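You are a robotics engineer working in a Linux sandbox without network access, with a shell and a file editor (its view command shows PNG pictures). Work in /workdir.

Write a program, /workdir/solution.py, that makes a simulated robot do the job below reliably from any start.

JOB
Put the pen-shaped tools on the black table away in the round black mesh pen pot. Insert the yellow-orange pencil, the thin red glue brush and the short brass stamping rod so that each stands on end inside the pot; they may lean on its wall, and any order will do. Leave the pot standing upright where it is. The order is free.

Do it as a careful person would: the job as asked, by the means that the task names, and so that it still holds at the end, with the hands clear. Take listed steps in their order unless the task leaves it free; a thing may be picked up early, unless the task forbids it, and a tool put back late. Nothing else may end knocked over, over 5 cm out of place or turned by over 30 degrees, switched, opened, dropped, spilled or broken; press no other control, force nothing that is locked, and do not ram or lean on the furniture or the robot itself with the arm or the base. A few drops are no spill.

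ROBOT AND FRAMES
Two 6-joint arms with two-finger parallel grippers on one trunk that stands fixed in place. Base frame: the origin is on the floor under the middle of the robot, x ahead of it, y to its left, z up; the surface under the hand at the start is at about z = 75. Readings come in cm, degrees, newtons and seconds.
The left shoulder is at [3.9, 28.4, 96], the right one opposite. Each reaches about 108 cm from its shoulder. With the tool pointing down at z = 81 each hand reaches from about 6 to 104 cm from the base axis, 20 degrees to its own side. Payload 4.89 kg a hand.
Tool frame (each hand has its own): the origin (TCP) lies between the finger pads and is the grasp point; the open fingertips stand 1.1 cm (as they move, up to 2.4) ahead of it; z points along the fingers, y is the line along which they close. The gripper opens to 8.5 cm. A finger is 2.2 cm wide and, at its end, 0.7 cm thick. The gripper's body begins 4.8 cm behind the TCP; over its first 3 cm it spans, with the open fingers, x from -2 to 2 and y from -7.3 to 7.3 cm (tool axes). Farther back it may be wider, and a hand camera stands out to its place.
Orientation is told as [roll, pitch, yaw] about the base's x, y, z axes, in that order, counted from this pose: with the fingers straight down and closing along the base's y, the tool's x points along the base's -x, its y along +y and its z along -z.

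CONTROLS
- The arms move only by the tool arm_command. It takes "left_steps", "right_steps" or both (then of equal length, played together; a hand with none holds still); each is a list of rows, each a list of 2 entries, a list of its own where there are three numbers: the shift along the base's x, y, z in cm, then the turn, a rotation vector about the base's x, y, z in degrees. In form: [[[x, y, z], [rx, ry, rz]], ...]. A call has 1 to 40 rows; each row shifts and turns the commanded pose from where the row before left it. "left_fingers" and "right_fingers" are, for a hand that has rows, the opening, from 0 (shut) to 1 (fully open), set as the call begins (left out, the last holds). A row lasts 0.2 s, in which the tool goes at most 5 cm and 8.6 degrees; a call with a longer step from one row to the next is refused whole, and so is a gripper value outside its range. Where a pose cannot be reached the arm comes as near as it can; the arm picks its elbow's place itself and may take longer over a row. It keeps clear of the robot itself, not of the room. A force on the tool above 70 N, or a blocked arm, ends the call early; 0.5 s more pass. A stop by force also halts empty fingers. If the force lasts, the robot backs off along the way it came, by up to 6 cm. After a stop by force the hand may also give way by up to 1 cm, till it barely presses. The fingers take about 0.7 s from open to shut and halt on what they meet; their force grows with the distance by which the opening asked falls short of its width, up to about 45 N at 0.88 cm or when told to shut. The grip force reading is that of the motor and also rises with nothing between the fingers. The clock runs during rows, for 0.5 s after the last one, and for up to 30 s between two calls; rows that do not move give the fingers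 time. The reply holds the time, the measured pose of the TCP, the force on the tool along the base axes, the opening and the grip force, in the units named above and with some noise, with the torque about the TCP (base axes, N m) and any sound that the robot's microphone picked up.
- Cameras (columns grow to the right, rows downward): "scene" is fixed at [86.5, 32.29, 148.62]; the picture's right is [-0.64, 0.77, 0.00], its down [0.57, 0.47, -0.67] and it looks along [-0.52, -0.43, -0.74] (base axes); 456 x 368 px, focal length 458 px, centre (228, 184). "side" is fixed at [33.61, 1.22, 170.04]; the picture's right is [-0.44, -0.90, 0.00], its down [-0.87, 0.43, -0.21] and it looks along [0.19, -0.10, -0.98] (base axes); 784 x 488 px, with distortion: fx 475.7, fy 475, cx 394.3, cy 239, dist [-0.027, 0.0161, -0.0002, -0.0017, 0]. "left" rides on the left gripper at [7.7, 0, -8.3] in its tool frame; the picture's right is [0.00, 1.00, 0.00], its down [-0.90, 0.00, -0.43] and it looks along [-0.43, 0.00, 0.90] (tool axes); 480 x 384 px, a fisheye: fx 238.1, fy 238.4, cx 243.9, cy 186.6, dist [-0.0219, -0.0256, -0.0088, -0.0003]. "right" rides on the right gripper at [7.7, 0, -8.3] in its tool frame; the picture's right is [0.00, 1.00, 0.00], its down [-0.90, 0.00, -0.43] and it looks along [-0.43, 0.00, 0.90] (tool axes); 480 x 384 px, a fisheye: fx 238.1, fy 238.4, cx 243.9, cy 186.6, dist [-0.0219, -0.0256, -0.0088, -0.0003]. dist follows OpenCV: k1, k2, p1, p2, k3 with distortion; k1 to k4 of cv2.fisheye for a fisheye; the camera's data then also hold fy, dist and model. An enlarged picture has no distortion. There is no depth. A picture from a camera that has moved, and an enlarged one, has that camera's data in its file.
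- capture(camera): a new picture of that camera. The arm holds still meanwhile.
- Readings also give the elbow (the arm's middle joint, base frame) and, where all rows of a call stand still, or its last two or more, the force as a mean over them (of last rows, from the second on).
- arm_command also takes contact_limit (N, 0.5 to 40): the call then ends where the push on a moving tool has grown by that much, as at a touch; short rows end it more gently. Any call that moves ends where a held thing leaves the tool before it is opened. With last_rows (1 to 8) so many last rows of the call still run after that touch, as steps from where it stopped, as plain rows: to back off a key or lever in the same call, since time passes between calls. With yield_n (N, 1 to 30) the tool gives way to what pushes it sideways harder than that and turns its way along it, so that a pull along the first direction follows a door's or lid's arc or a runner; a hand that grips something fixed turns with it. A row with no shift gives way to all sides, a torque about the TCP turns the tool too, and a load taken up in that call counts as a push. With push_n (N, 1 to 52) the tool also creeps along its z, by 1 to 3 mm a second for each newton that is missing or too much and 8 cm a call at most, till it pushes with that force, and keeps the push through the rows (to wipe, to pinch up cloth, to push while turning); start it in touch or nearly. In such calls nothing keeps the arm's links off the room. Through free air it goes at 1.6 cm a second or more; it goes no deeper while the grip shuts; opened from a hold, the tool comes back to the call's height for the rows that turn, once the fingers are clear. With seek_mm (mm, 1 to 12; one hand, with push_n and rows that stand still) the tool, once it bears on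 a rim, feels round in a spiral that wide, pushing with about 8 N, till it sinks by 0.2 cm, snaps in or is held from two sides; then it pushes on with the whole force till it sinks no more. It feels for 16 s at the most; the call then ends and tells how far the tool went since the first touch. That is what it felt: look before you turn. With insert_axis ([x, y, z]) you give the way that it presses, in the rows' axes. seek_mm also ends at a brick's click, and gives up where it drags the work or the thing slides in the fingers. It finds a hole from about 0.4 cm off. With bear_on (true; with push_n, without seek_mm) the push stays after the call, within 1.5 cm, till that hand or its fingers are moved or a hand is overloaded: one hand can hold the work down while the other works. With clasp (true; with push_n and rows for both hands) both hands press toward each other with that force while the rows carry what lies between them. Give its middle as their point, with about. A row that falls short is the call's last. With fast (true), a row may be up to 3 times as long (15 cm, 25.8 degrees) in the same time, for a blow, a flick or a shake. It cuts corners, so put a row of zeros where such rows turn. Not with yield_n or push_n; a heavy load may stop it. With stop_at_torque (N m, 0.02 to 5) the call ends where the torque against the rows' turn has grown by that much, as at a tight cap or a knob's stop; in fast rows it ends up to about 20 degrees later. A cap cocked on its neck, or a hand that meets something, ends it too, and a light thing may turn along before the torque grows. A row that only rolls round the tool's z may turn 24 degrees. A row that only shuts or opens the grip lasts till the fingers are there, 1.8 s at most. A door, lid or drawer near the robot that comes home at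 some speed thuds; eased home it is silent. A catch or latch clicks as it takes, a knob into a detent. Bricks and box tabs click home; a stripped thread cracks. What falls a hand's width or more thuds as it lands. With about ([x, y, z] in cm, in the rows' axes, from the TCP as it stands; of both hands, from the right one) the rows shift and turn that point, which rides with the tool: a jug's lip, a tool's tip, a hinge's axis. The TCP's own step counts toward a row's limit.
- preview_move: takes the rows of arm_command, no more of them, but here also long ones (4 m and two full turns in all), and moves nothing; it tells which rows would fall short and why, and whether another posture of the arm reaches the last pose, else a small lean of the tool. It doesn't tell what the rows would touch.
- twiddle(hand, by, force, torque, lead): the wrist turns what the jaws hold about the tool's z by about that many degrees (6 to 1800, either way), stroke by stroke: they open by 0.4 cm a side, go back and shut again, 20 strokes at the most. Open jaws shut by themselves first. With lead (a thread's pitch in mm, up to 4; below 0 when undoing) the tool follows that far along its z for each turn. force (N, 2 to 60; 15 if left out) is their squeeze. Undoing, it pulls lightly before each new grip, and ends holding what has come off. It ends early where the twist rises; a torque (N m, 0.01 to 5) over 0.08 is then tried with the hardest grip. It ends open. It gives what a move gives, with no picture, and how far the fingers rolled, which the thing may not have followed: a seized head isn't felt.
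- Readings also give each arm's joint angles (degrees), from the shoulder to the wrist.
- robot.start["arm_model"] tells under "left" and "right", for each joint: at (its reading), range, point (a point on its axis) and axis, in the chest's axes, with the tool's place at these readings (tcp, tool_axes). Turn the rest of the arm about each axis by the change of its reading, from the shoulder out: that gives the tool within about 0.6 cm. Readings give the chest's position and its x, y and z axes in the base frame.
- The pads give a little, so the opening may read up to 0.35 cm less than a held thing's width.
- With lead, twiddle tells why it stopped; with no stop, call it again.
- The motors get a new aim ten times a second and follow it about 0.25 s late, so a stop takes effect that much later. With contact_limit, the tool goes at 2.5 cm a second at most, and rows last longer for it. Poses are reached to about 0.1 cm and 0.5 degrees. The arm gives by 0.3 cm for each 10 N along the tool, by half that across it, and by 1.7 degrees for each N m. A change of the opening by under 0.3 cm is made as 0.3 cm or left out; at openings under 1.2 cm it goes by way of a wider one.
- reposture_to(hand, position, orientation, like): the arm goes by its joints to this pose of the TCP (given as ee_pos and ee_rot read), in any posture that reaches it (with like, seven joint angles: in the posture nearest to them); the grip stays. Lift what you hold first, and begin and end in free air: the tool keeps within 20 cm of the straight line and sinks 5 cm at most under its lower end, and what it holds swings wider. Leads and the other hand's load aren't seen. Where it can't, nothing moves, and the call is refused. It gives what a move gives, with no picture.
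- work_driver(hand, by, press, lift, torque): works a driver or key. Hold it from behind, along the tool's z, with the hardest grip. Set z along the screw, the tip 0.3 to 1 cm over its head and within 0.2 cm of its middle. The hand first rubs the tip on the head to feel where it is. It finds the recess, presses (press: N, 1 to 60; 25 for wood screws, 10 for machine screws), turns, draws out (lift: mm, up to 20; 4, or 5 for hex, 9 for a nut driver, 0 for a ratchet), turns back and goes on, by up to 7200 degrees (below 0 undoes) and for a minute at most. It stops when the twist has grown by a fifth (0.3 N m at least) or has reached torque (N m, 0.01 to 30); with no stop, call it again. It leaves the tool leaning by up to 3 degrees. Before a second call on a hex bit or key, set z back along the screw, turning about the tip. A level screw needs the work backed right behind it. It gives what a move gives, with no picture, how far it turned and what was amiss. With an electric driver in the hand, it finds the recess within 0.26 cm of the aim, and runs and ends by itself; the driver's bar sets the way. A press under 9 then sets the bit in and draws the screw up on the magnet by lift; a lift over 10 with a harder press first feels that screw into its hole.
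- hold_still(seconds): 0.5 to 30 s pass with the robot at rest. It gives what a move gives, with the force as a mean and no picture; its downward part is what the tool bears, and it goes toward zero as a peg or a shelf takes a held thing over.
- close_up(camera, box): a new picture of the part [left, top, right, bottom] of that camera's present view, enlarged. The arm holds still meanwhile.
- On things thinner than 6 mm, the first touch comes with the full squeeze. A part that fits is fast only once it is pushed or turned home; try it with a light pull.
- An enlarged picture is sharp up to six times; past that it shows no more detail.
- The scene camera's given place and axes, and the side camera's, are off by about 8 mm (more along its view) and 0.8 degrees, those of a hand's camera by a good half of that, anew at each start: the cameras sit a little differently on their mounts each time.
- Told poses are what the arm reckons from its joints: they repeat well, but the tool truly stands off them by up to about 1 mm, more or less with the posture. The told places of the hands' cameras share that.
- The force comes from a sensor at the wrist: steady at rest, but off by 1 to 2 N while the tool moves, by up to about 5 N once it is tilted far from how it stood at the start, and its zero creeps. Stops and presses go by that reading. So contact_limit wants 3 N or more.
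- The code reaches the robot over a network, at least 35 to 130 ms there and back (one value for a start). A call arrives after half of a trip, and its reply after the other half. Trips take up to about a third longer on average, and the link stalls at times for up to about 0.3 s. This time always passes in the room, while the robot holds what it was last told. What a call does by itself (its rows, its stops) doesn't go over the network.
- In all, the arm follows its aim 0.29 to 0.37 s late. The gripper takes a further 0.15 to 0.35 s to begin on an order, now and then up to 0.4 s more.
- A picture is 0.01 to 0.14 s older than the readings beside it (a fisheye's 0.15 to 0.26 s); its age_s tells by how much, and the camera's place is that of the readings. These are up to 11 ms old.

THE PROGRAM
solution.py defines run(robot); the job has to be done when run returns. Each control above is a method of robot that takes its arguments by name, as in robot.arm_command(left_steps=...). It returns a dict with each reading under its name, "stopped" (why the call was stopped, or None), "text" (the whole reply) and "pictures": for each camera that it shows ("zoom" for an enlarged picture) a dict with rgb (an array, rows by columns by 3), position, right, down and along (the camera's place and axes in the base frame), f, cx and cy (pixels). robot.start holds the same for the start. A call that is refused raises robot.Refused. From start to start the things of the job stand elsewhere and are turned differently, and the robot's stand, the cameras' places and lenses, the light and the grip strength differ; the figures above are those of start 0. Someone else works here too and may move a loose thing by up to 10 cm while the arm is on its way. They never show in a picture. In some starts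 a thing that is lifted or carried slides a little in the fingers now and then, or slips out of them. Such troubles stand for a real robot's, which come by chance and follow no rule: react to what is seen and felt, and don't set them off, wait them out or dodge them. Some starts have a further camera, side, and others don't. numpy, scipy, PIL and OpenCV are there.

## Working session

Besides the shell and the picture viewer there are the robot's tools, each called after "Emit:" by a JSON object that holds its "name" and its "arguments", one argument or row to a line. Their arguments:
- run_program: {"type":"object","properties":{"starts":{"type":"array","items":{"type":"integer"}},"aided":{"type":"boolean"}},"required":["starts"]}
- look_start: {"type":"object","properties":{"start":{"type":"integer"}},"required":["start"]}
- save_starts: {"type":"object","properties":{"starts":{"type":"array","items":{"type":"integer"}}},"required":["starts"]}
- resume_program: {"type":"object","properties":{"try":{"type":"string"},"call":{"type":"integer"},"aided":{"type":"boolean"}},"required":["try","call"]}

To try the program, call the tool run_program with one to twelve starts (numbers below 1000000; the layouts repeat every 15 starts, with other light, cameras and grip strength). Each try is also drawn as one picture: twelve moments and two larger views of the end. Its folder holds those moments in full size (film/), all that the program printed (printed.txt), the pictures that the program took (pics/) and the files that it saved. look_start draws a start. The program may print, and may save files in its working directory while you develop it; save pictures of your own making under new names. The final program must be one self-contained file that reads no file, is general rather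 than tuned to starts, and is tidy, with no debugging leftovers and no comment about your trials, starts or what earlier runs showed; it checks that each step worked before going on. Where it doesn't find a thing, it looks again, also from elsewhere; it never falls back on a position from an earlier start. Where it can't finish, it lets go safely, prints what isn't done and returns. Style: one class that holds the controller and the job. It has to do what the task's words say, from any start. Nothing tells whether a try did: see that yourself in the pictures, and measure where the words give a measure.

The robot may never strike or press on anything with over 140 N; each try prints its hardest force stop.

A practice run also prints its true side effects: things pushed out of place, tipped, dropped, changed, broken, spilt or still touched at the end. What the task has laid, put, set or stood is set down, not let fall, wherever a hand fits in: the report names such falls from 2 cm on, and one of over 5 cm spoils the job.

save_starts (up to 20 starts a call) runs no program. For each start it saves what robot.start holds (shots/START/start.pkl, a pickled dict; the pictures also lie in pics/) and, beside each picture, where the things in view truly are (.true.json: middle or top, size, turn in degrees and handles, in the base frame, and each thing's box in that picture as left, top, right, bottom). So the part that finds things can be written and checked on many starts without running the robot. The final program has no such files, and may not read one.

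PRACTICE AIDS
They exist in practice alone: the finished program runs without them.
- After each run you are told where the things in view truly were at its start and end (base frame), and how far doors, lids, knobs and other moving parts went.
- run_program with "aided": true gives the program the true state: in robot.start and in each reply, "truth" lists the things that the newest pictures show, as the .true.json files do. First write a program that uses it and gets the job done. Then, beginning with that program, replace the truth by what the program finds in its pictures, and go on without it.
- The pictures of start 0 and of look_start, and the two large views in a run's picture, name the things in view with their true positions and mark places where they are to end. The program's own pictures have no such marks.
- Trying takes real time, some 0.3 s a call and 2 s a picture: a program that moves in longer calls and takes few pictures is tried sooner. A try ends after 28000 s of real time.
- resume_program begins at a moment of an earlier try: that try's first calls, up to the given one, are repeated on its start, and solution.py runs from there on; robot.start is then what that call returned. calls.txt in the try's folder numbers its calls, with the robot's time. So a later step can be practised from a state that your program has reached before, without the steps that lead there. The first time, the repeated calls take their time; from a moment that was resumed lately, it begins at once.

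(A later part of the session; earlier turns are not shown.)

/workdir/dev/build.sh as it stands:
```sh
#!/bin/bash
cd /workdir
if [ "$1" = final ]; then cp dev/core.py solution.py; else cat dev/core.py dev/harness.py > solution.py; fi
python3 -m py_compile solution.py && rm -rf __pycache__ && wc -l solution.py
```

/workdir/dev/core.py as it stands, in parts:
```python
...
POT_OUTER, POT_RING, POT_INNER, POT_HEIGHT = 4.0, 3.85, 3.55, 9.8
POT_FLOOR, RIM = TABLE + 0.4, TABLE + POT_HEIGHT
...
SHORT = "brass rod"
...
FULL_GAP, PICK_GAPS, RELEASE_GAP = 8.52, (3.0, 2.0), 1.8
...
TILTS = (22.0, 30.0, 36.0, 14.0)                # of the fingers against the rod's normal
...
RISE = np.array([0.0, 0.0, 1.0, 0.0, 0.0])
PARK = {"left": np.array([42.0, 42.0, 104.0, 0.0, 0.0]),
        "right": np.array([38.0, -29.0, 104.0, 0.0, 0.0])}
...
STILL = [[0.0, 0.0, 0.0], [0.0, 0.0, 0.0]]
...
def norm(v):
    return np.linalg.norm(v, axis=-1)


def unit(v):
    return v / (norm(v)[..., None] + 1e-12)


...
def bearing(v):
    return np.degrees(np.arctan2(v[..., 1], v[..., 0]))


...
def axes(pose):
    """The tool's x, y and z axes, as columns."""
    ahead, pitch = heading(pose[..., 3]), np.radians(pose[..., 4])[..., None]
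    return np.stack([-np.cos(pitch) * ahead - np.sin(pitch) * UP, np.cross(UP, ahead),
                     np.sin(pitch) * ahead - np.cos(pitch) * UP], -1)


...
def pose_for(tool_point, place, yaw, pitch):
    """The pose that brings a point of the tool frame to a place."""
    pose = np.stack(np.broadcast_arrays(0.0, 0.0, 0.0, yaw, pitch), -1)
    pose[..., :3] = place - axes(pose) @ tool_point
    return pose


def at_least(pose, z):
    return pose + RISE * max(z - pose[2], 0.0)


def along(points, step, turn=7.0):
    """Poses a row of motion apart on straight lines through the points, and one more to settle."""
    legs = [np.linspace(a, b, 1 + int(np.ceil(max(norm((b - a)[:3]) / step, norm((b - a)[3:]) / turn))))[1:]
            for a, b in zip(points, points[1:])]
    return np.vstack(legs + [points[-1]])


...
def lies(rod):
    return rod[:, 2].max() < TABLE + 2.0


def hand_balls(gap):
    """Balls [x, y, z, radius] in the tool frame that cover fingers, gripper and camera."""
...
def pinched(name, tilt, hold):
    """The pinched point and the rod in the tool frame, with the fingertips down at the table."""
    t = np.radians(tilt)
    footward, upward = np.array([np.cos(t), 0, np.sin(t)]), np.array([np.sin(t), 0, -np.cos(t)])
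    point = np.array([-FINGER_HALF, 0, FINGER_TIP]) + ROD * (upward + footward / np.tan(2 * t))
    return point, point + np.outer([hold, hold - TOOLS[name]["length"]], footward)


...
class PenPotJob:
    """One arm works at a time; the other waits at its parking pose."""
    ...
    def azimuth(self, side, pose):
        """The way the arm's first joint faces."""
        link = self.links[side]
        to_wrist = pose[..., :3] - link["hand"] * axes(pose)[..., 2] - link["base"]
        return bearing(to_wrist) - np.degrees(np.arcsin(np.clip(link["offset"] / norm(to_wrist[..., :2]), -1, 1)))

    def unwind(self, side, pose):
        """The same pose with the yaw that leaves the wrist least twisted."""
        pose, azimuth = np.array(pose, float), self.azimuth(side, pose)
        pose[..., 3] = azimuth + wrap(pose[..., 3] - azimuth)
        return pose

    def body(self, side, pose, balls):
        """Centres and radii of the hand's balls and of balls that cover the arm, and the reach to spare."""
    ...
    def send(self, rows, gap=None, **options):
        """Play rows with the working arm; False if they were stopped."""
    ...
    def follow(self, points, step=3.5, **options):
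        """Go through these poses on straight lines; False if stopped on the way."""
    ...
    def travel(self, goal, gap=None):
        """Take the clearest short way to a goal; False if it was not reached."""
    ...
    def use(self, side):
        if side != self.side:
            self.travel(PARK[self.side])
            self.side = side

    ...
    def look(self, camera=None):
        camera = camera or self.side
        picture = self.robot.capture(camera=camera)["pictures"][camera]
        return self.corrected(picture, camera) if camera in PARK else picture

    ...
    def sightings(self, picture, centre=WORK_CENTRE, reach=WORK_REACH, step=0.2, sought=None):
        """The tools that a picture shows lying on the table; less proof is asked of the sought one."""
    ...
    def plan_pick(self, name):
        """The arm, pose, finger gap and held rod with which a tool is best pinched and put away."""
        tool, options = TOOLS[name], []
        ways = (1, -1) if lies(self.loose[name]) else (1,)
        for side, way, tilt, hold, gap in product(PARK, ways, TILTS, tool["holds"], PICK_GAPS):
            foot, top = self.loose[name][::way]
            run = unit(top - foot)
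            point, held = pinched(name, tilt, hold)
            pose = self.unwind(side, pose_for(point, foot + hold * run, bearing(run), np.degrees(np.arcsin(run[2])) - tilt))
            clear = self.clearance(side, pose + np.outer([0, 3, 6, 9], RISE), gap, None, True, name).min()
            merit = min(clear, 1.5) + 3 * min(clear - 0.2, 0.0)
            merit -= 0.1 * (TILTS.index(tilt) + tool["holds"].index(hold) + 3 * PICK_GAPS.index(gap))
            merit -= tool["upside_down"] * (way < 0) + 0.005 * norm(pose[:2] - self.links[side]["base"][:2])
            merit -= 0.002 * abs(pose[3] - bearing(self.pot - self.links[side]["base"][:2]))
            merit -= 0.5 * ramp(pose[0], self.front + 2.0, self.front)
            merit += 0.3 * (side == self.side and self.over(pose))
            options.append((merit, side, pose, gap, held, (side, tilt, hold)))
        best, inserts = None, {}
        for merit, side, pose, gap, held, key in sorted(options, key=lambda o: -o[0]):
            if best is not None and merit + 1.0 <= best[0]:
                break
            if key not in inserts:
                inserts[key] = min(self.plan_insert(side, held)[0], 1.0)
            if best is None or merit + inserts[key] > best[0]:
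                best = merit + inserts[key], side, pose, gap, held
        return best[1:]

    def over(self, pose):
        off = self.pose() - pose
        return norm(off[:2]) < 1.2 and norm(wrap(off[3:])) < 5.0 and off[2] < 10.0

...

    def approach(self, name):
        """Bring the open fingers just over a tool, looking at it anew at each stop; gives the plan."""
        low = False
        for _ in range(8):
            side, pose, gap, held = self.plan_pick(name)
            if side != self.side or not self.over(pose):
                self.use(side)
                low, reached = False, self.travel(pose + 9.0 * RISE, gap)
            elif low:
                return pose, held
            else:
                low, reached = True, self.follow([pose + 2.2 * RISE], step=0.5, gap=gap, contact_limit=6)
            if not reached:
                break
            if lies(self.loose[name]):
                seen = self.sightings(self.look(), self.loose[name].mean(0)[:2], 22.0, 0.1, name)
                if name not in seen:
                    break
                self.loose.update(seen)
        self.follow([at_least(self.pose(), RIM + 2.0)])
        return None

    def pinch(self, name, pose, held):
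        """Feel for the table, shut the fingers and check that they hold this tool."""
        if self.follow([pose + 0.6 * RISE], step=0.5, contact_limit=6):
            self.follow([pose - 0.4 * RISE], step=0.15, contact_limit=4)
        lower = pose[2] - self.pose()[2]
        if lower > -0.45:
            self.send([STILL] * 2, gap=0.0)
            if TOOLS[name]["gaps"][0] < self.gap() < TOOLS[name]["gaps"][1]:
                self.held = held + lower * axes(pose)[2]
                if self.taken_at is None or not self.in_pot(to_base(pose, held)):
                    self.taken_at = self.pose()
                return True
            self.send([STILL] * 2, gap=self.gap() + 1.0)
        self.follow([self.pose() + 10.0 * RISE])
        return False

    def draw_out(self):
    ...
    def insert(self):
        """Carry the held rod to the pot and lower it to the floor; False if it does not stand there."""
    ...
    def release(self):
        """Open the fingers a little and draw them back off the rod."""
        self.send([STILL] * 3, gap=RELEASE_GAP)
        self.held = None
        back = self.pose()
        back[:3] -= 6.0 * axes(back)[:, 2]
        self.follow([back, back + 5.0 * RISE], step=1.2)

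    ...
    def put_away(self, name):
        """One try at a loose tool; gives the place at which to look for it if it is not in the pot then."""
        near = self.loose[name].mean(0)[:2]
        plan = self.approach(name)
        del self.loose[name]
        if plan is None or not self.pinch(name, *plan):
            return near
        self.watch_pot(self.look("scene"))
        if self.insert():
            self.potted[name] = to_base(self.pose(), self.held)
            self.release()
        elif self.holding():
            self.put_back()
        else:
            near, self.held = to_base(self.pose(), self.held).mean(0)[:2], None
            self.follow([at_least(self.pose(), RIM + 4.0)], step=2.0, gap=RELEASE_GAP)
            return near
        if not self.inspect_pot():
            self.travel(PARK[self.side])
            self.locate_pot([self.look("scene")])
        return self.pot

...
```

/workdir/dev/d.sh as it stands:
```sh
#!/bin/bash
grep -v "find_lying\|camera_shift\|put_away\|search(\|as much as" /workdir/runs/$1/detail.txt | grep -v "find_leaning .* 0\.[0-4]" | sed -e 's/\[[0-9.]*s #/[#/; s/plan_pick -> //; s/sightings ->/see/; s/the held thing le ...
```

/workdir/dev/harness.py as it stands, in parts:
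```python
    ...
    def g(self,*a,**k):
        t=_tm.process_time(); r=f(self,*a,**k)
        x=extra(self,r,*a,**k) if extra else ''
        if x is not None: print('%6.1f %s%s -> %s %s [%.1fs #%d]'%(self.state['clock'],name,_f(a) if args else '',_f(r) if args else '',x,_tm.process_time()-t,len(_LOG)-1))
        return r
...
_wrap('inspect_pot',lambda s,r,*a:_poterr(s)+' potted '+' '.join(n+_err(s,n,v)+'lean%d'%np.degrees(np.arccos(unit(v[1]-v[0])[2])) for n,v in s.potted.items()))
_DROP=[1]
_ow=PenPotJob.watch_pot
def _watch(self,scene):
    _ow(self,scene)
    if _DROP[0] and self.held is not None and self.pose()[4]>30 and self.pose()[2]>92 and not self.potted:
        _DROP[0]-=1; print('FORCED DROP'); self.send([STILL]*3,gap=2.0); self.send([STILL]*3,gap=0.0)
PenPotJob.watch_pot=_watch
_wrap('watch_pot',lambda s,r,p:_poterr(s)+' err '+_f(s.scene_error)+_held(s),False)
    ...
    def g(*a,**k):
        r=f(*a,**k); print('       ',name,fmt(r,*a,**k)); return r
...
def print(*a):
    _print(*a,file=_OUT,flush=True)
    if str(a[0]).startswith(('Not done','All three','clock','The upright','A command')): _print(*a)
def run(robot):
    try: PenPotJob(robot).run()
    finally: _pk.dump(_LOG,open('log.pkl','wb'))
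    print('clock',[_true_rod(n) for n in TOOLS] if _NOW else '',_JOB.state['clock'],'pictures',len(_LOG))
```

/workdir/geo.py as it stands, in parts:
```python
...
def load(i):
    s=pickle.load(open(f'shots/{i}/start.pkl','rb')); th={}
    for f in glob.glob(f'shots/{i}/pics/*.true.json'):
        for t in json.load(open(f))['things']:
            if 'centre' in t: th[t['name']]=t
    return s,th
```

```bash
cd /workdir; for s in 12; do echo == $s; grep -v "find_lying\|find_pot\|sightings\|plan_carry\|watch_pot\|put_away\|camera_shift" runs/011_start$s/detail.txt | sed 's/the force on the tool changed by as much as/TOUCH/; s/the held thing left the tool.*gap/DROP gap/' | cut -c1-200; done
```

```text
== 12
  15.3 survey ->  front 42.2 right -50.0 shift {left:[0.3,-0.1,-0.7],right:[0.0,0.2,-0.5]} [0.7s #3]
  21.4 inspect_pot() -> True pot [-0.3,-0.3] potted  [0.3s #5]
  21.4 locate_pot((pic,pic,pic,pic)) -> True  [0.7s #5]
  21.4 plan_pick ->  brass rod left [67.1,24.9,77.6,-76.3,-36.0] gap 3 hold 8.1 clear 2.7 ins 0.9 [0.7s #5]
  30.4 plan_pick ->  brass rod left [67.3,25.0,77.6,-76.5,-36.0] gap 3 hold 8.1 clear 2.6 ins 0.9 [0.3s #6]
  34.6 plan_pick ->  brass rod left [62.6,33.5,77.6,-74.9,-36.0] gap 3 hold 8.1 clear 2.7 ins 0.9 [0.5s #7]
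  37.2 plan_pick ->  brass rod left [62.7,33.2,77.6,-74.8,-36.0] gap 3 hold 8.1 clear 2.7 ins 0.9 [0.2s #8]
  41.3 plan_pick ->  brass rod left [62.8,33.2,77.6,-75.0,-36.0] gap 3 hold 8.1 clear 2.7 ins 0.9 [0.2s #9]
  45.5 send ->  STOP rows 8 {'contact_limit': 4} | stopped in row 7 (left hand): TOUCH w gap 2.97 at [62.8,33.2,77.6,-75.1,-36.2] [0.0s #9]
  47.2 pinch ->  True gap 0.97 F 25 dz 0.06 [0.0s #9]
  49.5 send ->  STOP rows 24 {} | stopped in row 6 (left hand): DROP gap 0.00 at [64.2,30.8,84.7,-64.9,-20.9] [0.0s #10]
  49.5 insert() -> False yaw -65 gap 0.00 foot [-18.3,22.9,4.9] [0.3s #10]
  53.9 search(brass rod,[62.7,34.1]) -> True  [0.1s #11]
  53.9 plan_pick ->  brass rod left [63.4,30.1,77.6,-74.5,-36.0] gap 3 hold 8.1 clear 2.7 ins 0.9 [0.5s #11]
  57.9 plan_pick ->  brass rod left [63.4,30.6,77.6,-74.3,-36.0] gap 3 hold 8.1 clear 2.7 ins 0.9 [0.2s #12]
  62.0 plan_pick ->  brass rod left [63.5,30.6,77.6,-73.9,-36.0] gap 3 hold 8.1 clear 2.7 ins 0.9 [0.2s #13]
  66.2 send ->  STOP rows 8 {'contact_limit': 4} | stopped in row 7 (left hand): TOUCH w gap 3.00 at [63.4,30.6,77.6,-74.0,-36.0] [0.0s #13]
  67.9 pinch ->  True gap 0.97 F 25 dz 0.04 [0.0s #13]
FORCED DROP
  79.3 insert() -> False yaw -20 gap 0.00 foot [1.1,-0.4,11.6] [0.4s #15]
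        find_leaning brass rod 0.97 [[81.9,14.6,75.4],[76.2,16.5,83.4]] true [79.2, 15.7, 79.5] LEAN 39
  85.6 inspect_pot(brass rod) -> True pot [-0.2,-0.2] potted brass rod[-0.2,-0.1,-0.1]lean37 [0.3s #17]
  85.6 search(brass rod,[80.7,14.9]) -> True  [0.3s #17]
  85.6 plan_pick ->  brass rod left [78.2,15.8,84.0,161.7,16.7] gap 3 hold 8.1 clear -1.5 ins 0.9 [0.3s #17]
  92.8 plan_pick ->  brass rod left [78.2,15.8,84.0,161.7,16.7] gap 3 hold 8.1 clear -1.5 ins 0.9 [0.3s #17]
  96.7 send ->  STOP rows 15 {'gap': 3.0, 'contact_limit': 6} | stopped in row 15 (left hand): TOUCH  gap 3.00 at [78.2,15.8,86.8,161.7,16.7] [0.0s #17]
        find_leaning brass rod 0.96 [[82.0,14.6,75.4],[76.0,16.5,83.2]] true [79.1, 15.7, 79.5] LEAN 39
 106.5 inspect_pot(brass rod) -> True pot [-0.2,-0.2] potted brass rod[-0.1,-0.1,-0.2]lean39 [0.3s #19]
 106.5 search(brass rod,[79.0,15.6]) -> True  [0.3s #19]
 106.5 plan_pick ->  brass rod left [78.0,15.9,83.9,162.4,15.0] gap 3 hold 8.1 clear -1.7 ins 0.9 [0.3s #19]
 113.7 plan_pick ->  brass rod left [78.0,15.9,83.9,162.4,15.0] gap 3 hold 8.1 clear -1.7 ins 0.9 [0.3s #19]
 117.6 send ->  STOP rows 15 {'gap': 3.0, 'contact_limit': 6} | stopped in row 15 (left hand): TOUCH  gap 3.00 at [78.1,15.9,86.8,162.6,15.0] [0.0s #19]
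        find_leaning brass rod 0.95 [[81.8,14.5,75.4],[76.1,16.6,83.3]] true [79.1, 15.7, 79.5] LEAN 39
 127.5 inspect_pot(brass rod) -> True pot [-0.2,-0.2] potted brass rod[-0.1,-0.1,-0.2]lean37 [0.3s #21]
 127.5 search(brass rod,[79.0,15.6]) -> True  [0.3s #21]
 127.5 plan_pick ->  brass rod left [78.1,15.9,84.0,160.1,16.1] gap 3 hold 8.1 clear -1.0 ins 0.8 [0.3s #21]
 134.2 plan_pick ->  brass rod left [78.1,15.9,84.0,160.1,16.1] gap 3 hold 8.1 clear -1.0 ins 0.8 [0.3s #21]
 138.2 send ->  STOP rows 15 {'gap': 3.0, 'contact_limit': 6} | stopped in row 15 (left hand): TOUCH  gap 3.00 at [78.0,15.9,86.8,159.9,16.0] [0.0s #21]
        find_leaning brass rod 0.96 [[81.7,14.5,75.4],[76.0,16.6,83.3]] true [79.0, 15.7, 79.5] LEAN 39
 147.2 inspect_pot(brass rod) -> True pot [-0.2,-0.2] potted brass rod[-0.2,-0.2,-0.1]lean37 [0.3s #23]
 147.2 search(brass rod,[79.0,15.6]) -> True  [0.3s #23]
 147.2 plan_pick ->  brass rod left [78.0,15.8,84.0,160.0,16.3] gap 3 hold 8.1 clear -1.0 ins 0.9 [0.3s #23]
 154.0 plan_pick ->  brass rod left [78.0,15.8,84.0,160.0,16.3] gap 3 hold 8.1 clear -1.0 ins 0.9 [0.2s #23]
 158.0 send ->  STOP rows 15 {'gap': 3.0, 'contact_limit': 6} | stopped in row 15 (left hand): TOUCH  gap 3.00 at [78.0,15.8,86.8,159.8,16.2] [0.0s #23]
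        find_leaning brass rod 0.97 [[81.8,14.3,75.4],[76.0,16.5,83.3]] true [78.9, 15.6, 79.5] LEAN 39
 167.1 inspect_pot(brass rod) -> True pot [-0.2,-0.2] potted brass rod[-0.0,-0.2,-0.2]lean38 [0.3s #25]
 167.1 search(brass rod,[78.8,15.5]) -> True  [0.3s #25]
 167.1 plan_pick ->  brass rod left [78.0,15.8,84.0,158.6,15.8] gap 3 hold 8.1 clear -0.6 ins 0.8 [0.3s #25]
 173.8 plan_pick ->  brass rod left [78.0,15.8,84.0,158.6,15.8] gap 3 hold 8.1 clear -0.6 ins 0.8 [0.3s #25]
 177.8 send ->  STOP rows 15 {'gap': 3.0, 'contact_limit': 6} | stopped in row 15 (left hand): TOUCH  gap 3.00 at [78.0,15.8,86.7,158.5,15.7] [0.0s #25]
        find_leaning brass rod 0.96 [[81.6,14.3,75.4],[76.0,16.6,83.4]] true [78.9, 15.6, 79.5] LEAN 39
 187.3 inspect_pot(brass rod) -> True pot [-0.2,-0.2] potted brass rod[-0.1,-0.1,-0.1]lean36 [0.3s #27]
 187.3 search(brass rod,[78.9,15.4]) -> True  [0.3s #27]
 187.3 plan_pick ->  pencil right [66.4,-5.6,77.6,81.2,-22.0] gap 3 hold 10.6 clear 3.7 ins 0.6 [2.0s #27]
 196.7 plan_pick ->  pencil right [66.6,-5.8,77.6,81.0,-22.0] gap 3 hold 10.6 clear 3.7 ins 0.6 [0.7s #28]
 201.3 plan_pick ->  pencil right [66.6,-5.7,77.6,81.1,-22.0] gap 3 hold 10.6 clear 3.7 ins 0.6 [0.7s #29]
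 205.9 send ->  STOP rows 8 {'contact_limit': 4} | stopped in row 8 (right hand): TOUCH  gap 2.97 at [66.6,-5.7,77.6,81.0,-21.8] [0.0s #29]
 207.6 pinch ->  True gap 0.84 F 25 dz 0.03 [0.0s #29]
 224.5 send ->  STOP rows 21 {'contact_limit': 3.5} | stopped in row 17 (right hand): TOUCH gap 0.73 at [79.0,16.8,86.8,38.5,59.1] [0.0s #31]
 224.5 insert() -> True yaw 39 gap 0.73 foot [0.4,1.3,-0.1] [0.4s #31]
        find_leaning pencil 0.86 [[75.8,15.4,75.4],[84.3,19.7,90.2]] true [79.9, 17.6, 82.7] LEAN 32
 233.5 inspect_pot() -> True pot [-0.3,-0.3] potted pencil[0.2,-0.0,0.1]lean32 brass rod[-0.2,-0.2,-0.1]lean36 [0.3s #33]
 233.5 plan_pick ->  brush right [60.6,-28.0,77.6,-45.6,-22.0] gap 3 hold 11.6 clear 3.7 ins -0.1 [1.2s #33]
 239.2 plan_pick ->  brush right [60.9,-27.9,77.6,-45.7,-22.0] gap 3 hold 11.6 clear 3.7 ins -0.1 [1.1s #34]
 244.2 plan_pick ->  brush right [61.0,-28.1,77.6,-45.8,-22.0] gap 3 hold 11.6 clear 3.7 ins -0.1 [1.1s #35]
 249.3 send ->  STOP rows 8 {'contact_limit': 4} | stopped in row 7 (right hand): TOUCH  gap 3.05 at [61.0,-28.0,77.6,-46.2,-21.8] [0.0s #35]
 250.8 pinch ->  True gap 0.81 F 25 dz 0.02 [0.0s #35]
 267.3 send ->  STOP rows 21 {'contact_limit': 3.5} | stopped in row 16 (right hand): TOUCH gap 0.81 at [78.2,14.1,88.0,-36.8,59.2] [0.0s #37]
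 267.3 insert() -> True yaw -37 gap 0.81 foot [-0.4,-1.7,0.1] [0.5s #37]
        find_leaning pencil 0.89 [[75.7,16.8,75.4],[85.3,16.0,90.1]] true [80.6, 16.6, 82.6] LEAN 33
        find_leaning brush 0.77 [[75.5,15.4,75.4],[84.6,13.5,89.7]] true [80.2, 14.7, 82.6] LEAN 32
 278.1 inspect_pot() -> True pot [-0.4,-0.2] potted pencil[-0.1,-0.2,0.2]lean33 brush[-0.2,-0.3,-0.1]lean32 brass rod[-0.3,-0.2,-0.1]lean36 [0.4s #39]
All three tools stand in the pot.
clock ['[78.9, 15.6, 79.5] LEAN 39', '[80.6, 16.6, 82.6] LEAN 33', '[80.2, 14.7, 82.6] LEAN 32'] 283.1 pictures 40
```

```bash
cd /workdir; for s in 0 1 3 5 8; do echo == $s; dev/d.sh 011_start$s 'FORCED\|DROP\|leaning brass\|draw_out\|!!\|gap 2 hold\|False' 170 | grep -v "insert() -> False"; done
```

```text
== 0
  40.9 send ->  STOP rows 33 {} | stopped in row 8 (right hand): DROP gap 0.00 at [58.4,16.3,83.5,147.7,-28.1] [#8]
  71.2 send ->  STOP rows 31 {} | stopped in row 27 (right hand): DROP gap 0.00 at [66.4,11.4,96.4,42.6,44.9] [#13]
 103.1 send ->  STOP rows 25 {} | stopped in row 20 (left hand): DROP gap 0.00 at [69.2,7.5,96.2,-32.2,43.8] [#19]
FORCED DROP
        find_leaning brass rod 0.97 [[60.2,8.4,75.4],[61.1,9.7,85.3]] true [60.8, 9.0, 80.4] LEAN 6
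 209.8 send ->  STOP rows 23 {} | stopped in row 9 (right hand): DROP gap 0.00 at [62.2,-20.6,86.8,-38.0,0.1] [#36]
== 1
  42.2 send ->  STOP rows 24 {} | stopped in row 9 (left hand): DROP gap 0.00 at [70.1,5.1,85.3,-11.7,-18.6] [#8]
  73.4 send ->  STOP rows 21 {} | stopped in row 4 (right hand): DROP gap 0.00 at [69.0,-1.2,82.9,-4.9,-31.4] [#14]
FORCED DROP
        find_leaning brass rod 0.90 [[77.2,-20.1,75.4],[78.7,-19.5,85.3]] true [78.0, -19.6, 80.4] LEAN 11
 127.3 send ->  STOP rows 39 {} | stopped in row 9 (right hand): DROP gap 0.00 at [84.1,-28.5,96.6,-88.7,-20.8] [#24]
        find_leaning brass rod 0.92 [[77.2,-20.1,75.4],[78.7,-19.5,85.3]] true [78.0, -19.6, 80.4] LEAN 11
== 3
FORCED DROP
        find_leaning brass rod 0.93 [[80.4,-8.3,75.4],[77.9,-11.4,84.5]] true [79.0, -9.5, 80.2] LEAN 21
== 5
  40.8 send ->  STOP rows 24 {} | stopped in row 4 (left hand): DROP gap 0.00 at [75.8,37.0,82.5,45.4,-33.2] [#8]
  62.1 send ->  STOP rows 24 {} | stopped in row 13 (left hand): DROP gap 0.00 at [78.7,23.7,90.8,2.2,13.4] [#12]
  93.0 send ->  STOP rows 36 {} | stopped in row 15 (right hand): DROP gap 0.00 at [70.4,17.7,87.7,128.3,-4.6] [#17]
FORCED DROP
        find_leaning brass rod 0.98 [[77.3,6.9,75.4],[75.5,2.9,84.4]] true [76.3, 5.3, 80.1] LEAN 25
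== 8
FORCED DROP
        find_leaning brass rod 0.98 [[71.9,-2.2,75.4],[73.4,-2.4,85.3]] true [72.7, -2.3, 80.4] LEAN 6
 126.6 send ->  STOP rows 22 {} | stopped in row 5 (right hand): DROP gap 0.00 at [69.9,-37.7,84.0,72.2,-12.9] [#22]
```

```bash
cd /workdir; python3 - <<'E'
import pickle,numpy as np
s=pickle.load(open('shots/12/start.pkl','rb')); m=s['arm_model']['left']
print(m['range'],m['at'])
import sys; sys.path.insert(0,'dev'); from core import *
class R: start=s
j=PenPotJob(R); print(j.links['left']); j.pot=np.array([79.0,15.6]); j.right=-50; j.front=42
rod=np.array([[81.9,14.6,75.4],[76.2,16.5,83.4]]); j.loose={SHORT:rod}
for side in PARK:
  for tilt in (22,30,36,44,52):
    for hold in (8.6,9.0):
      run=unit(rod[1]-rod[0]); point,held=pinched(SHORT,tilt,hold) if tilt<45 else pinched(SHORT,44.9,hold)
      pose=j.unwind(side,pose_for(point,rod[0]+hold*run,bearing(run),np.degrees(np.arcsin(run[2]))-tilt))
      o=[]
      for gap in (3,2,1.7):
        c,r,sp=j.body(side,pose,hand_balls(gap)); out=norm(c[:,:2]-j.pot)-POT_OUTER; out=np.maximum(out,POT_INNER-POT_OUTER-out); over=c[:,2]-RIM
        f=np.hypot(np.maximum(out,0),np.maximum(over,0))+np.minimum(np.maximum(out,over),0)-r; o.append('%.2f(%d)'%(f.min(),f.argmin()))
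      print(side,tilt,hold,np.round(pose,1),'spare %.1f'%sp,o)
E
```

```text
[[-170.0, 170.0], [-95.0, 112.0], [0.0, 0.0], [2.0, 164.0], [-66.0, 273.0], [-170.0, 170.0], [-175.0, 175.0]] [-6.95, 7.82, 0.0, 96.41, 104.27, 89.99, -6.97]
{'base': array([ 6., 42., 96.]), 'offset': np.float64(-13.406206999999998), 'hand': np.float64(24.192921000000002), 'upper': np.float64(42.50644314071145), 'fore': np.float64(39.205011259780555), 'wrist': np.float64(10.030481849665664)}
left 22 8.6 [ 78.5  15.7  83.8 161.6  31.1] spare -1.9 ['-0.30(10)', '0.15(10)', '0.29(10)']
left 22 9.0 [ 78.2  15.8  84.2 161.6  31.1] spare -1.9 ['-0.09(10)', '0.32(10)', '0.40(2)']
left 30 8.6 [ 78.4  15.8  84.  161.6  23.1] spare -1.7 ['-0.14(10)', '0.28(10)', '0.41(10)']
left 30 9.0 [ 78.1  15.9  84.3 161.6  23.1] spare -1.7 ['0.08(10)', '0.40(2)', '0.48(2)']
left 36 8.6 [ 78.2  15.8  84.1 161.6  17.1] spare -1.5 ['-0.04(10)', '0.35(10)', '0.48(10)']
left 36 9.0 [ 78.   15.9  84.4 161.6  17.1] spare -1.5 ['0.13(2)', '0.43(2)', '0.51(2)']
left 44 8.6 [ 78.   15.9  84.2 161.6   9.1] spare -1.3 ['0.04(10)', '0.37(10)', '0.48(10)']
left 44 9.0 [ 77.8  16.   84.5 161.6   9.1] spare -1.3 ['0.14(8)', '0.45(2)', '0.53(2)']
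left 52 8.6 [ 77.8  16.   84.3 161.6   1.1] spare -1.1 ['0.06(10)', '0.32(10)', '0.40(10)']
left 52 9.0 [ 77.6  16.   84.6 161.6   1.1] spare -1.1 ['-0.02(8)', '0.34(8)', '0.44(8)']
right 22 8.6 [ 78.5  15.7  83.8 161.6  31.1] spare -9.9 ['-0.30(10)', '0.15(10)', '0.29(10)']
right 22 9.0 [ 78.2  15.8  84.2 161.6  31.1] spare -9.8 ['-0.09(10)', '0.32(10)', '0.40(2)']
right 30 8.6 [ 78.4  15.8  84.  161.6  23.1] spare -7.6 ['-0.14(10)', '0.28(10)', '0.41(10)']
right 30 9.0 [ 78.1  15.9  84.3 161.6  23.1] spare -7.5 ['0.08(10)', '0.40(2)', '0.48(2)']
right 36 8.6 [ 78.2  15.8  84.1 161.6  17.1] spare -5.9 ['-0.04(10)', '0.35(10)', '0.48(10)']
right 36 9.0 [ 78.   15.9  84.4 161.6  17.1] spare -5.8 ['0.13(2)', '0.43(2)', '0.51(2)']
right 44 8.6 [ 78.   15.9  84.2 161.6   9.1] spare -3.7 ['0.04(10)', '0.37(10)', '0.48(10)']
right 44 9.0 [ 77.8  16.   84.5 161.6   9.1] spare -3.6 ['0.14(8)', '0.45(2)', '0.53(2)']
right 52 8.6 [ 77.8  16.   84.3 161.6   1.1] spare -1.6 ['0.06(10)', '0.32(10)', '0.40(10)']
right 52 9.0 [ 77.6  16.   84.6 161.6   1.1] spare -1.5 ['-0.02(8)', '0.34(8)', '0.44(8)']
```

```bash
cd /workdir; python3 - <<'E'
s=open('dev/core.py').read()
def rep(a,b,n=1):
    global s
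    assert s.count(a)==n,(a,s.count(a))
    s=s.replace(a,b)
rep('''        ways = (1, -1) if lies(self.loose[name]) else (1,)
        for side, way, tilt, hold, gap in product(PARK, ways, TILTS, tool["holds"], PICK_GAPS):
''','''        ways = ((1, 0), (-1, 0)) if lies(self.loose[name]) else ((1, 0), (1, 14), (1, -14))
        for side, (way, skew), tilt, hold, gap in product(PARK, ways, TILTS, tool["holds"], PICK_GAPS):
''')
rep('''            pose = self.unwind(side, pose_for(point, foot + hold * run, bearing(run), np.degrees(np.arcsin(run[2])) - tilt))
''','''            pitch = np.degrees(np.arcsin(run[2])) - tilt
            pose = self.unwind(side, pose_for(point, foot + hold * run, bearing(run) + skew, pitch))
''')
rep('''            merit = min(clear, 1.5) + 3 * min(clear - 0.2, 0.0)
''','''            merit = min(clear, 1.5) + 3 * min(clear - 0.3, 0.0) - 0.015 * abs(skew)
''')
i=s.index('    def approach(self, name):'); j=s.index('    def pinch(self')
s=s[:i]+'''    def approach_lying(self, name):
        """Bring the open fingers just over a tool, looking at it anew at each stop; gives the plan."""
        low = False
        for _ in range(8):
            side, pose, gap, held = self.plan_pick(name)
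            if side != self.side or not self.over(pose):
                self.use(side)
                low, reached = False, self.travel(pose + 9.0 * RISE, gap)
            elif low:
                return pose, held
            else:
                low, reached = True, self.follow([pose + 2.2 * RISE], step=0.5, gap=gap, contact_limit=6)
            seen = self.sightings(self.look(), self.loose[name].mean(0)[:2], 22.0, 0.1, name) if reached else {}
            if name not in seen:
                return None
            self.loose.update(seen)
        return None

    def approach_leaning(self, name):
        """Slide the open fingers around a tool that leans in or on the pot; gives the plan."""
        side, pose, gap, held = self.plan_pick(name)
        self.use(side)
        if self.travel(backed(pose, 9.0), gap) and self.follow([backed(pose, 1.0)], step=0.5, contact_limit=5):
            return pose, held
        return None

'''+s[j:]
rep('''        plan = self.approach(name)
        del self.loose[name]
        if plan is None or not self.pinch(name, *plan):
            return near
''','''        plan = self.approach_lying(name) if lies(self.loose[name]) else self.approach_leaning(name)
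        del self.loose[name]
        if plan is None or not self.pinch(name, *plan):
            self.follow([at_least(self.pose(), RIM + 5.0)], step=2.0)
            return near
''')
rep('''            self.send([STILL] * 2, gap=self.gap() + 1.0)
        self.follow([self.pose() + 10.0 * RISE])
        return False
''','''            self.send([STILL] * 2, gap=self.gap() + 1.0)
        return False
''')
rep('''def along(points, step''','''def backed(pose, distance):
    """The pose drawn back along the fingers."""
    return pose - np.r_[distance * axes(pose)[:, 2], 0.0, 0.0]


def along(points, step''')
rep('''        back = self.pose()
        back[:3] -= 6.0 * axes(back)[:, 2]
''','''        back = backed(self.pose(), 6.0)
''')
open('dev/core.py','w').write(s)
h=open('dev/harness.py').read()
a="_DROP[0]-=1; print('FORCED DROP'); "
assert a in h
h=h.replace(a,a+"""g=np.random.default_rng(int(self.pot[0]*100)); p=self.pose(); self.follow([pose_for(self.held.mean(0),np.r_[self.pot,91.0],p[3]+g.uniform(-50,50),p[4]+g.choice([-22,38]))]); self.follow([self.pose()-7*RISE],step=1); """)
h=h.replace("self.send([STILL]*3,gap=2.0); self.send([STILL]*3,gap=0.0)","self.send([STILL]*3,gap=2.0); self.follow([backed(self.pose(),5),backed(self.pose(),5)+5*RISE]); self.send([STILL]*3,gap=0.0)")
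open('dev/harness.py','w').write(h)
E
dev/build.sh
```

```text
977 solution.py
```

Emit:
{"name": "run_program", "arguments": {
  "starts": [12,2,4,7,10,14],
  "aided": true
}}

```text
start 12: the program ran to its end; ended at 165 s after 80 calls; force stops 0; side effects: none; picture: runs/012_start12/film.png
truly, at the start (base frame, cm): brass flower stamp middle [66.4, 29.1, 75.5], turned 103.0 degrees; pen pot top [79.2, 15.9, 75.4], turned 49.0 degrees; glue brush middle [58.3, -25.3, 75.5], turned -46.0 degrees; pencil middle [66.2, -7.8, 75.4], turned 81.0 degrees; metal bowl middle [92.0, -26.8, 77.1], turned -90.0 degrees; pen pot middle [79.2, 15.9, 79.9], turned 49.0 degrees; mallet middle [88.1, -9.6, 75.7], turned -177.0 degrees; clear ruler middle [90.0, 31.2, 75.2], turned 151.0 degrees; lining cloth middle [90.2, 44.4, 75.6], its own corners [[74.0, 62.6, 75.0], [71.1, 47.0, 75.0], [97.2, 26.2, 75.1], [106.8, 46.5, 75.6]], 100% lying open; double-sided tape roll middle [84.1, 55.6, 75.8], turned -90.0 degrees; tape backing scrap middle [98.6, -19.9, 75.0], its own corners [[97.7, -18.8, 75.0], [98.8, -21.1, 75.0], [99.3, -20.8, 75.0], [98.3, -18.7, 75.0]], 100% lying open; leather card holder middle [90.6, 21.7, 75.1], turned -69.0 degrees; tape backing scrap middle [88.8, -0.1, 75.0], its own corners [[87.2, 0.0, 75.0], [87.3, -0.8, 75.0], [90.2, -0.3, 75.0], [90.0, 0.4, 75.0]], 100% lying open
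truly, at the end (base frame, cm): brass flower stamp middle [80.4, 14.8, 80.2], turned 86.0 degrees; pen pot top [79.4, 15.9, 75.4], turned 49.0 degrees; glue brush middle [79.8, 17.4, 82.5], turned 49.0 degrees; pencil middle [80.6, 16.9, 82.6], turned 49.0 degrees
All three tools stand in the pot.
clock ['[80.4, 14.8, 80.2] LEAN 21', '[80.6, 16.9, 82.6] LEAN 34', '[79.8, 17.4, 82.5] LEAN 34'] 165.1 pictures 26

start 2: the program ran to its end; ended at 177 s after 90 calls; force stops 0; side effects: none; picture: runs/012_start2/film.png
truly, at the start (base frame, cm): brass flower stamp middle [64.5, 26.6, 75.5], turned 10.0 degrees; pen pot top [59.9, 17.0, 75.4], turned -163.0 degrees; glue brush middle [57.3, -37.7, 75.5], turned -141.0 degrees; pencil middle [50.3, -4.2, 75.4], turned 81.0 degrees; pen pot middle [59.9, 17.0, 79.9], turned -163.0 degrees; clear ruler middle [90.0, 31.2, 75.2], turned 151.0 degrees; lining cloth middle [90.2, 44.4, 75.6], its own corners [[74.0, 62.6, 75.0], [71.1, 47.0, 75.0], [97.2, 26.2, 75.1], [106.8, 46.5, 75.6]], 100% lying open; double-sided tape roll middle [84.1, 55.6, 75.8], turned -90.0 degrees; leather card holder middle [90.6, 21.7, 75.1], turned -69.0 degrees; zip pull middle [99.1, 40.4, 76.9], turned -68.0 degrees; four-prong pricking iron middle [97.1, 11.1, 75.2], turned -37.0 degrees
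truly, at the end (base frame, cm): brass flower stamp middle [61.9, 16.3, 80.4], turned 7.0 degrees; pen pot top [60.1, 16.9, 75.4], turned -163.0 degrees; glue brush middle [60.9, 19.5, 83.5], turned -144.0 degrees; pencil middle [61.2, 18.1, 82.6], turned 60.0 degrees; pen pot middle [60.1, 16.9, 79.9], turned -163.0 degrees
All three tools stand in the pot.
clock ['[61.9, 16.3, 80.4] LEAN 6', '[61.2, 18.1, 82.6] LEAN 34', '[60.9, 19.5, 83.5] LEAN 14'] 176.9 pictures 29

start 4: the program ran to its end; ended at 157 s after 76 calls; force stops 0; side effects: none; picture: runs/012_start4/film.png
truly, at the start (base frame, cm): brass flower stamp middle [58.0, 20.9, 75.5], turned -173.0 degrees; pen pot top [57.4, -5.4, 75.4], turned 49.0 degrees; glue brush middle [47.1, -5.1, 75.5], turned -89.0 degrees; pencil middle [70.5, -0.6, 75.4], turned 56.0 degrees; metal bowl middle [92.0, -21.8, 77.1], turned -90.0 degrees; pen pot middle [57.4, -5.4, 79.9], turned 49.0 degrees; tape backing scrap middle [98.6, -14.9, 75.0], its own corners [[97.7, -13.8, 75.0], [98.8, -16.1, 75.0], [99.3, -15.8, 75.0], [98.3, -13.7, 75.0]], 100% lying open; clear ruler middle [90.0, 36.2, 75.2], turned 151.0 degrees; leather card holder middle [90.6, 26.7, 75.1], turned -69.0 degrees; mallet middle [88.1, -4.6, 75.7], turned -177.0 degrees; fur pompom middle [109.7, -32.3, 77.3], turned -90.0 degrees; lining cloth middle [90.2, 49.4, 75.6], its own corners [[74.0, 67.6, 75.0], [71.1, 52.0, 75.0], [97.2, 31.2, 75.1], [106.8, 51.5, 75.6]], 100% lying open
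truly, at the end (base frame, cm): brass flower stamp middle [55.1, -4.7, 80.4], turned -36.0 degrees; pen pot top [57.2, -5.3, 75.4], turned 49.0 degrees; glue brush middle [57.7, -3.9, 82.5], turned 86.0 degrees; pencil middle [59.1, -5.7, 82.8], turned 30.0 degrees; pen pot middle [57.2, -5.3, 79.9], turned 49.0 degrees
All three tools stand in the pot.
clock ['[55.1, -4.7, 80.4] LEAN 11', '[59.1, -5.7, 82.8] LEAN 32', '[57.7, -3.9, 82.5] LEAN 34'] 157.3 pictures 24

start 7: the program ran to its end; ended at 163 s after 84 calls; force stops 0; side effects: none; picture: runs/012_start7/film.png
truly, at the start (base frame, cm): brass flower stamp middle [68.3, 26.2, 75.5], turned -55.0 degrees; pen pot top [86.9, 6.9, 75.4], turned -100.0 degrees; glue brush middle [68.4, -43.0, 75.5], turned -152.0 degrees; pencil middle [58.1, -19.9, 75.4], turned -160.0 degrees; pen pot middle [86.9, 6.9, 79.9], turned -100.0 degrees
truly, at the end (base frame, cm): brass flower stamp middle [88.6, 6.1, 80.3], turned -40.0 degrees; pen pot top [87.2, 6.7, 75.4], turned -101.0 degrees; glue brush middle [87.6, 9.4, 83.4], turned -135.0 degrees; pencil middle [88.2, 8.2, 82.9], turned -112.0 degrees
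All three tools stand in the pot.
clock ['[88.6, 6.1, 80.3] LEAN 19', '[88.2, 8.2, 82.9] LEAN 33', '[87.6, 9.4, 83.4] LEAN 16'] 162.7 pictures 28

start 10: the program ran to its end; ended at 207 s after 100 calls; force stops 0; side effects: none; picture: runs/012_start10/film.png
truly, at the start (base frame, cm): brass flower stamp middle [69.5, 32.6, 75.5], turned -113.0 degrees; pen pot top [83.6, 19.8, 75.4], turned 13.0 degrees; glue brush middle [79.0, -31.2, 75.5], turned -44.0 degrees; pencil middle [80.6, 0.6, 75.4], turned -87.0 degrees; pen pot middle [83.6, 19.8, 79.9], turned 13.0 degrees; metal bowl middle [97.0, -21.8, 77.1], turned -90.0 degrees
truly, at the end (base frame, cm): brass flower stamp middle [82.5, 18.2, 80.3], turned 100.0 degrees; pen pot top [83.5, 19.9, 75.4], turned 13.0 degrees; glue brush middle [85.1, 19.8, 82.5], turned -31.0 degrees; pencil middle [84.9, 18.8, 82.8], turned 148.0 degrees
All three tools stand in the pot.
clock ['[82.5, 18.2, 80.3] LEAN 19', '[84.9, 18.8, 82.8] LEAN 32', '[85.1, 19.8, 82.5] LEAN 34'] 206.9 pictures 33

start 14: the program ran to its end; ended at 160 s after 76 calls; force stops 0; side effects: none; picture: runs/012_start14/film.png
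truly, at the start (base frame, cm): brass flower stamp middle [87.1, 14.7, 75.5], turned 97.0 degrees; pen pot top [68.2, 4.8, 75.4], turned 39.0 degrees; glue brush middle [76.0, -5.0, 75.5], turned -11.0 degrees; pencil middle [76.6, -22.2, 75.4], turned 37.0 degrees; pen pot middle [68.2, 4.8, 79.9], turned 39.0 degrees; metal bowl middle [97.0, -21.8, 77.1], turned -90.0 degrees; leather card holder middle [95.6, 26.7, 75.1], turned -69.0 degrees; tape backing scrap middle [93.8, 4.9, 75.0], its own corners [[92.2, 5.0, 75.0], [92.3, 4.2, 75.0], [95.2, 4.7, 75.0], [95.0, 5.4, 75.0]], 100% lying open
truly, at the end (base frame, cm): brass flower stamp middle [67.5, 6.9, 80.4], turned 115.0 degrees; pen pot top [68.1, 5.0, 75.4], turned 39.0 degrees; glue brush middle [70.2, 5.8, 82.8], turned -31.0 degrees; pencil middle [69.6, 4.3, 82.6], turned -12.0 degrees
All three tools stand in the pot.
clock ['[67.5, 6.9, 80.4] LEAN 11', '[69.6, 4.3, 82.6] LEAN 34', '[70.2, 5.8, 82.8] LEAN 30'] 159.7 pictures 24
```

```bash
cd /workdir; for s in 12 2 4 7 10 14; do echo == $s; dev/d.sh 012_start$s 'FORCED\|DROP\|leaning brass\|draw_out\|!!\|gap 2 hold\|False\|dz -0.[34]' 170 | grep -v "insert() -> False"; done
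```

```text
== 12
FORCED DROP
        find_leaning brass rod 0.97 [[80.5,16.4,75.4],[80.2,12.8,84.7]] true [80.4, 14.8, 80.2] LEAN 21
== 2
  41.4 send ->  STOP rows 21 {} | stopped in row 5 (left hand): DROP gap 0.00 at [68.7,26.8,83.3,6.3,-29.6] [#8]
FORCED DROP
        find_leaning brass rod 0.96 [[60.7,16.0,75.4],[63.7,16.4,84.9]] true [61.9, 16.3, 80.4] LEAN 11
== 4
FORCED DROP
        find_leaning brass rod 0.96 [[55.5,-5.6,75.4],[54.1,-4.2,85.2]] true [55.1, -4.7, 80.4] LEAN 11
== 7
FORCED DROP
        find_leaning brass rod 0.97 [[87.7,6.7,75.4],[89.8,5.0,85.0]] true [88.6, 6.1, 80.3] LEAN 19
== 10
FORCED DROP
        find_leaning brass rod 0.98 [[82.3,19.9,75.4],[82.8,17.0,84.9]] true [82.6, 18.2, 80.3] LEAN 19
 148.2 send ->  STOP rows 32 {} | stopped in row 17 (right hand): DROP gap 0.00 at [75.3,1.3,91.8,57.6,22.6] [#25]
== 14
FORCED DROP
        find_leaning brass rod 0.90 [[67.8,5.7,75.4],[67.4,7.7,85.2]] true [67.5, 6.9, 80.4] LEAN 11
```

```bash
cd /workdir; python3 - <<'E'
h=open('dev/harness.py').read()
i=h.index("_DROP=[1]"); j=h.index("PenPotJob.watch_pot=_watch")
h=h[:i]+'''_DROP=[1]; _ONLY_STAMP=True
class _Done(Exception): pass
_op=PenPotJob.put_away
def _pa(self,name):
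    if _ONLY_STAMP and name!=SHORT: self.travel(PARK[self.side]); self.look('scene'); raise _Done()
    return _op(self,name)
PenPotJob.put_away=_pa
_ow=PenPotJob.watch_pot
def _watch(self,scene):
    _ow(self,scene)
    if _DROP[0] and self.held is not None and self.pose()[4]>30 and self.pose()[2]>92 and not self.potted:
        _DROP[0]-=1; g=np.random.default_rng(int(self.pot[0]*100)); f=self.held[0]-self.held[1]
        yaw=self.azimuth(self.side,self.pose())+g.choice([-1,1])*g.uniform(60,165); print('FORCED DROP yaw %d'%yaw)
        q=pose_for(self.held.mean(0),np.r_[self.pot,POT_FLOOR+5.0],yaw,90-33-np.degrees(np.arctan2(f[2],f[0])))
        self.travel(q+11*RISE); self.follow([self.unwind(self.side,q)],step=0.5,contact_limit=5)
        self.send([STILL]*3,gap=1.9); self.follow([backed(self.pose(),5),backed(self.pose(),5)+5*RISE]); self.send([STILL]*3,gap=0.0)
'''+h[j:]
h=h.replace("    finally: _pk","    except _Done: pass\n    finally: _pk")
open('dev/harness.py','w').write(h)
E
dev/build.sh
```

```text
988 solution.py
```

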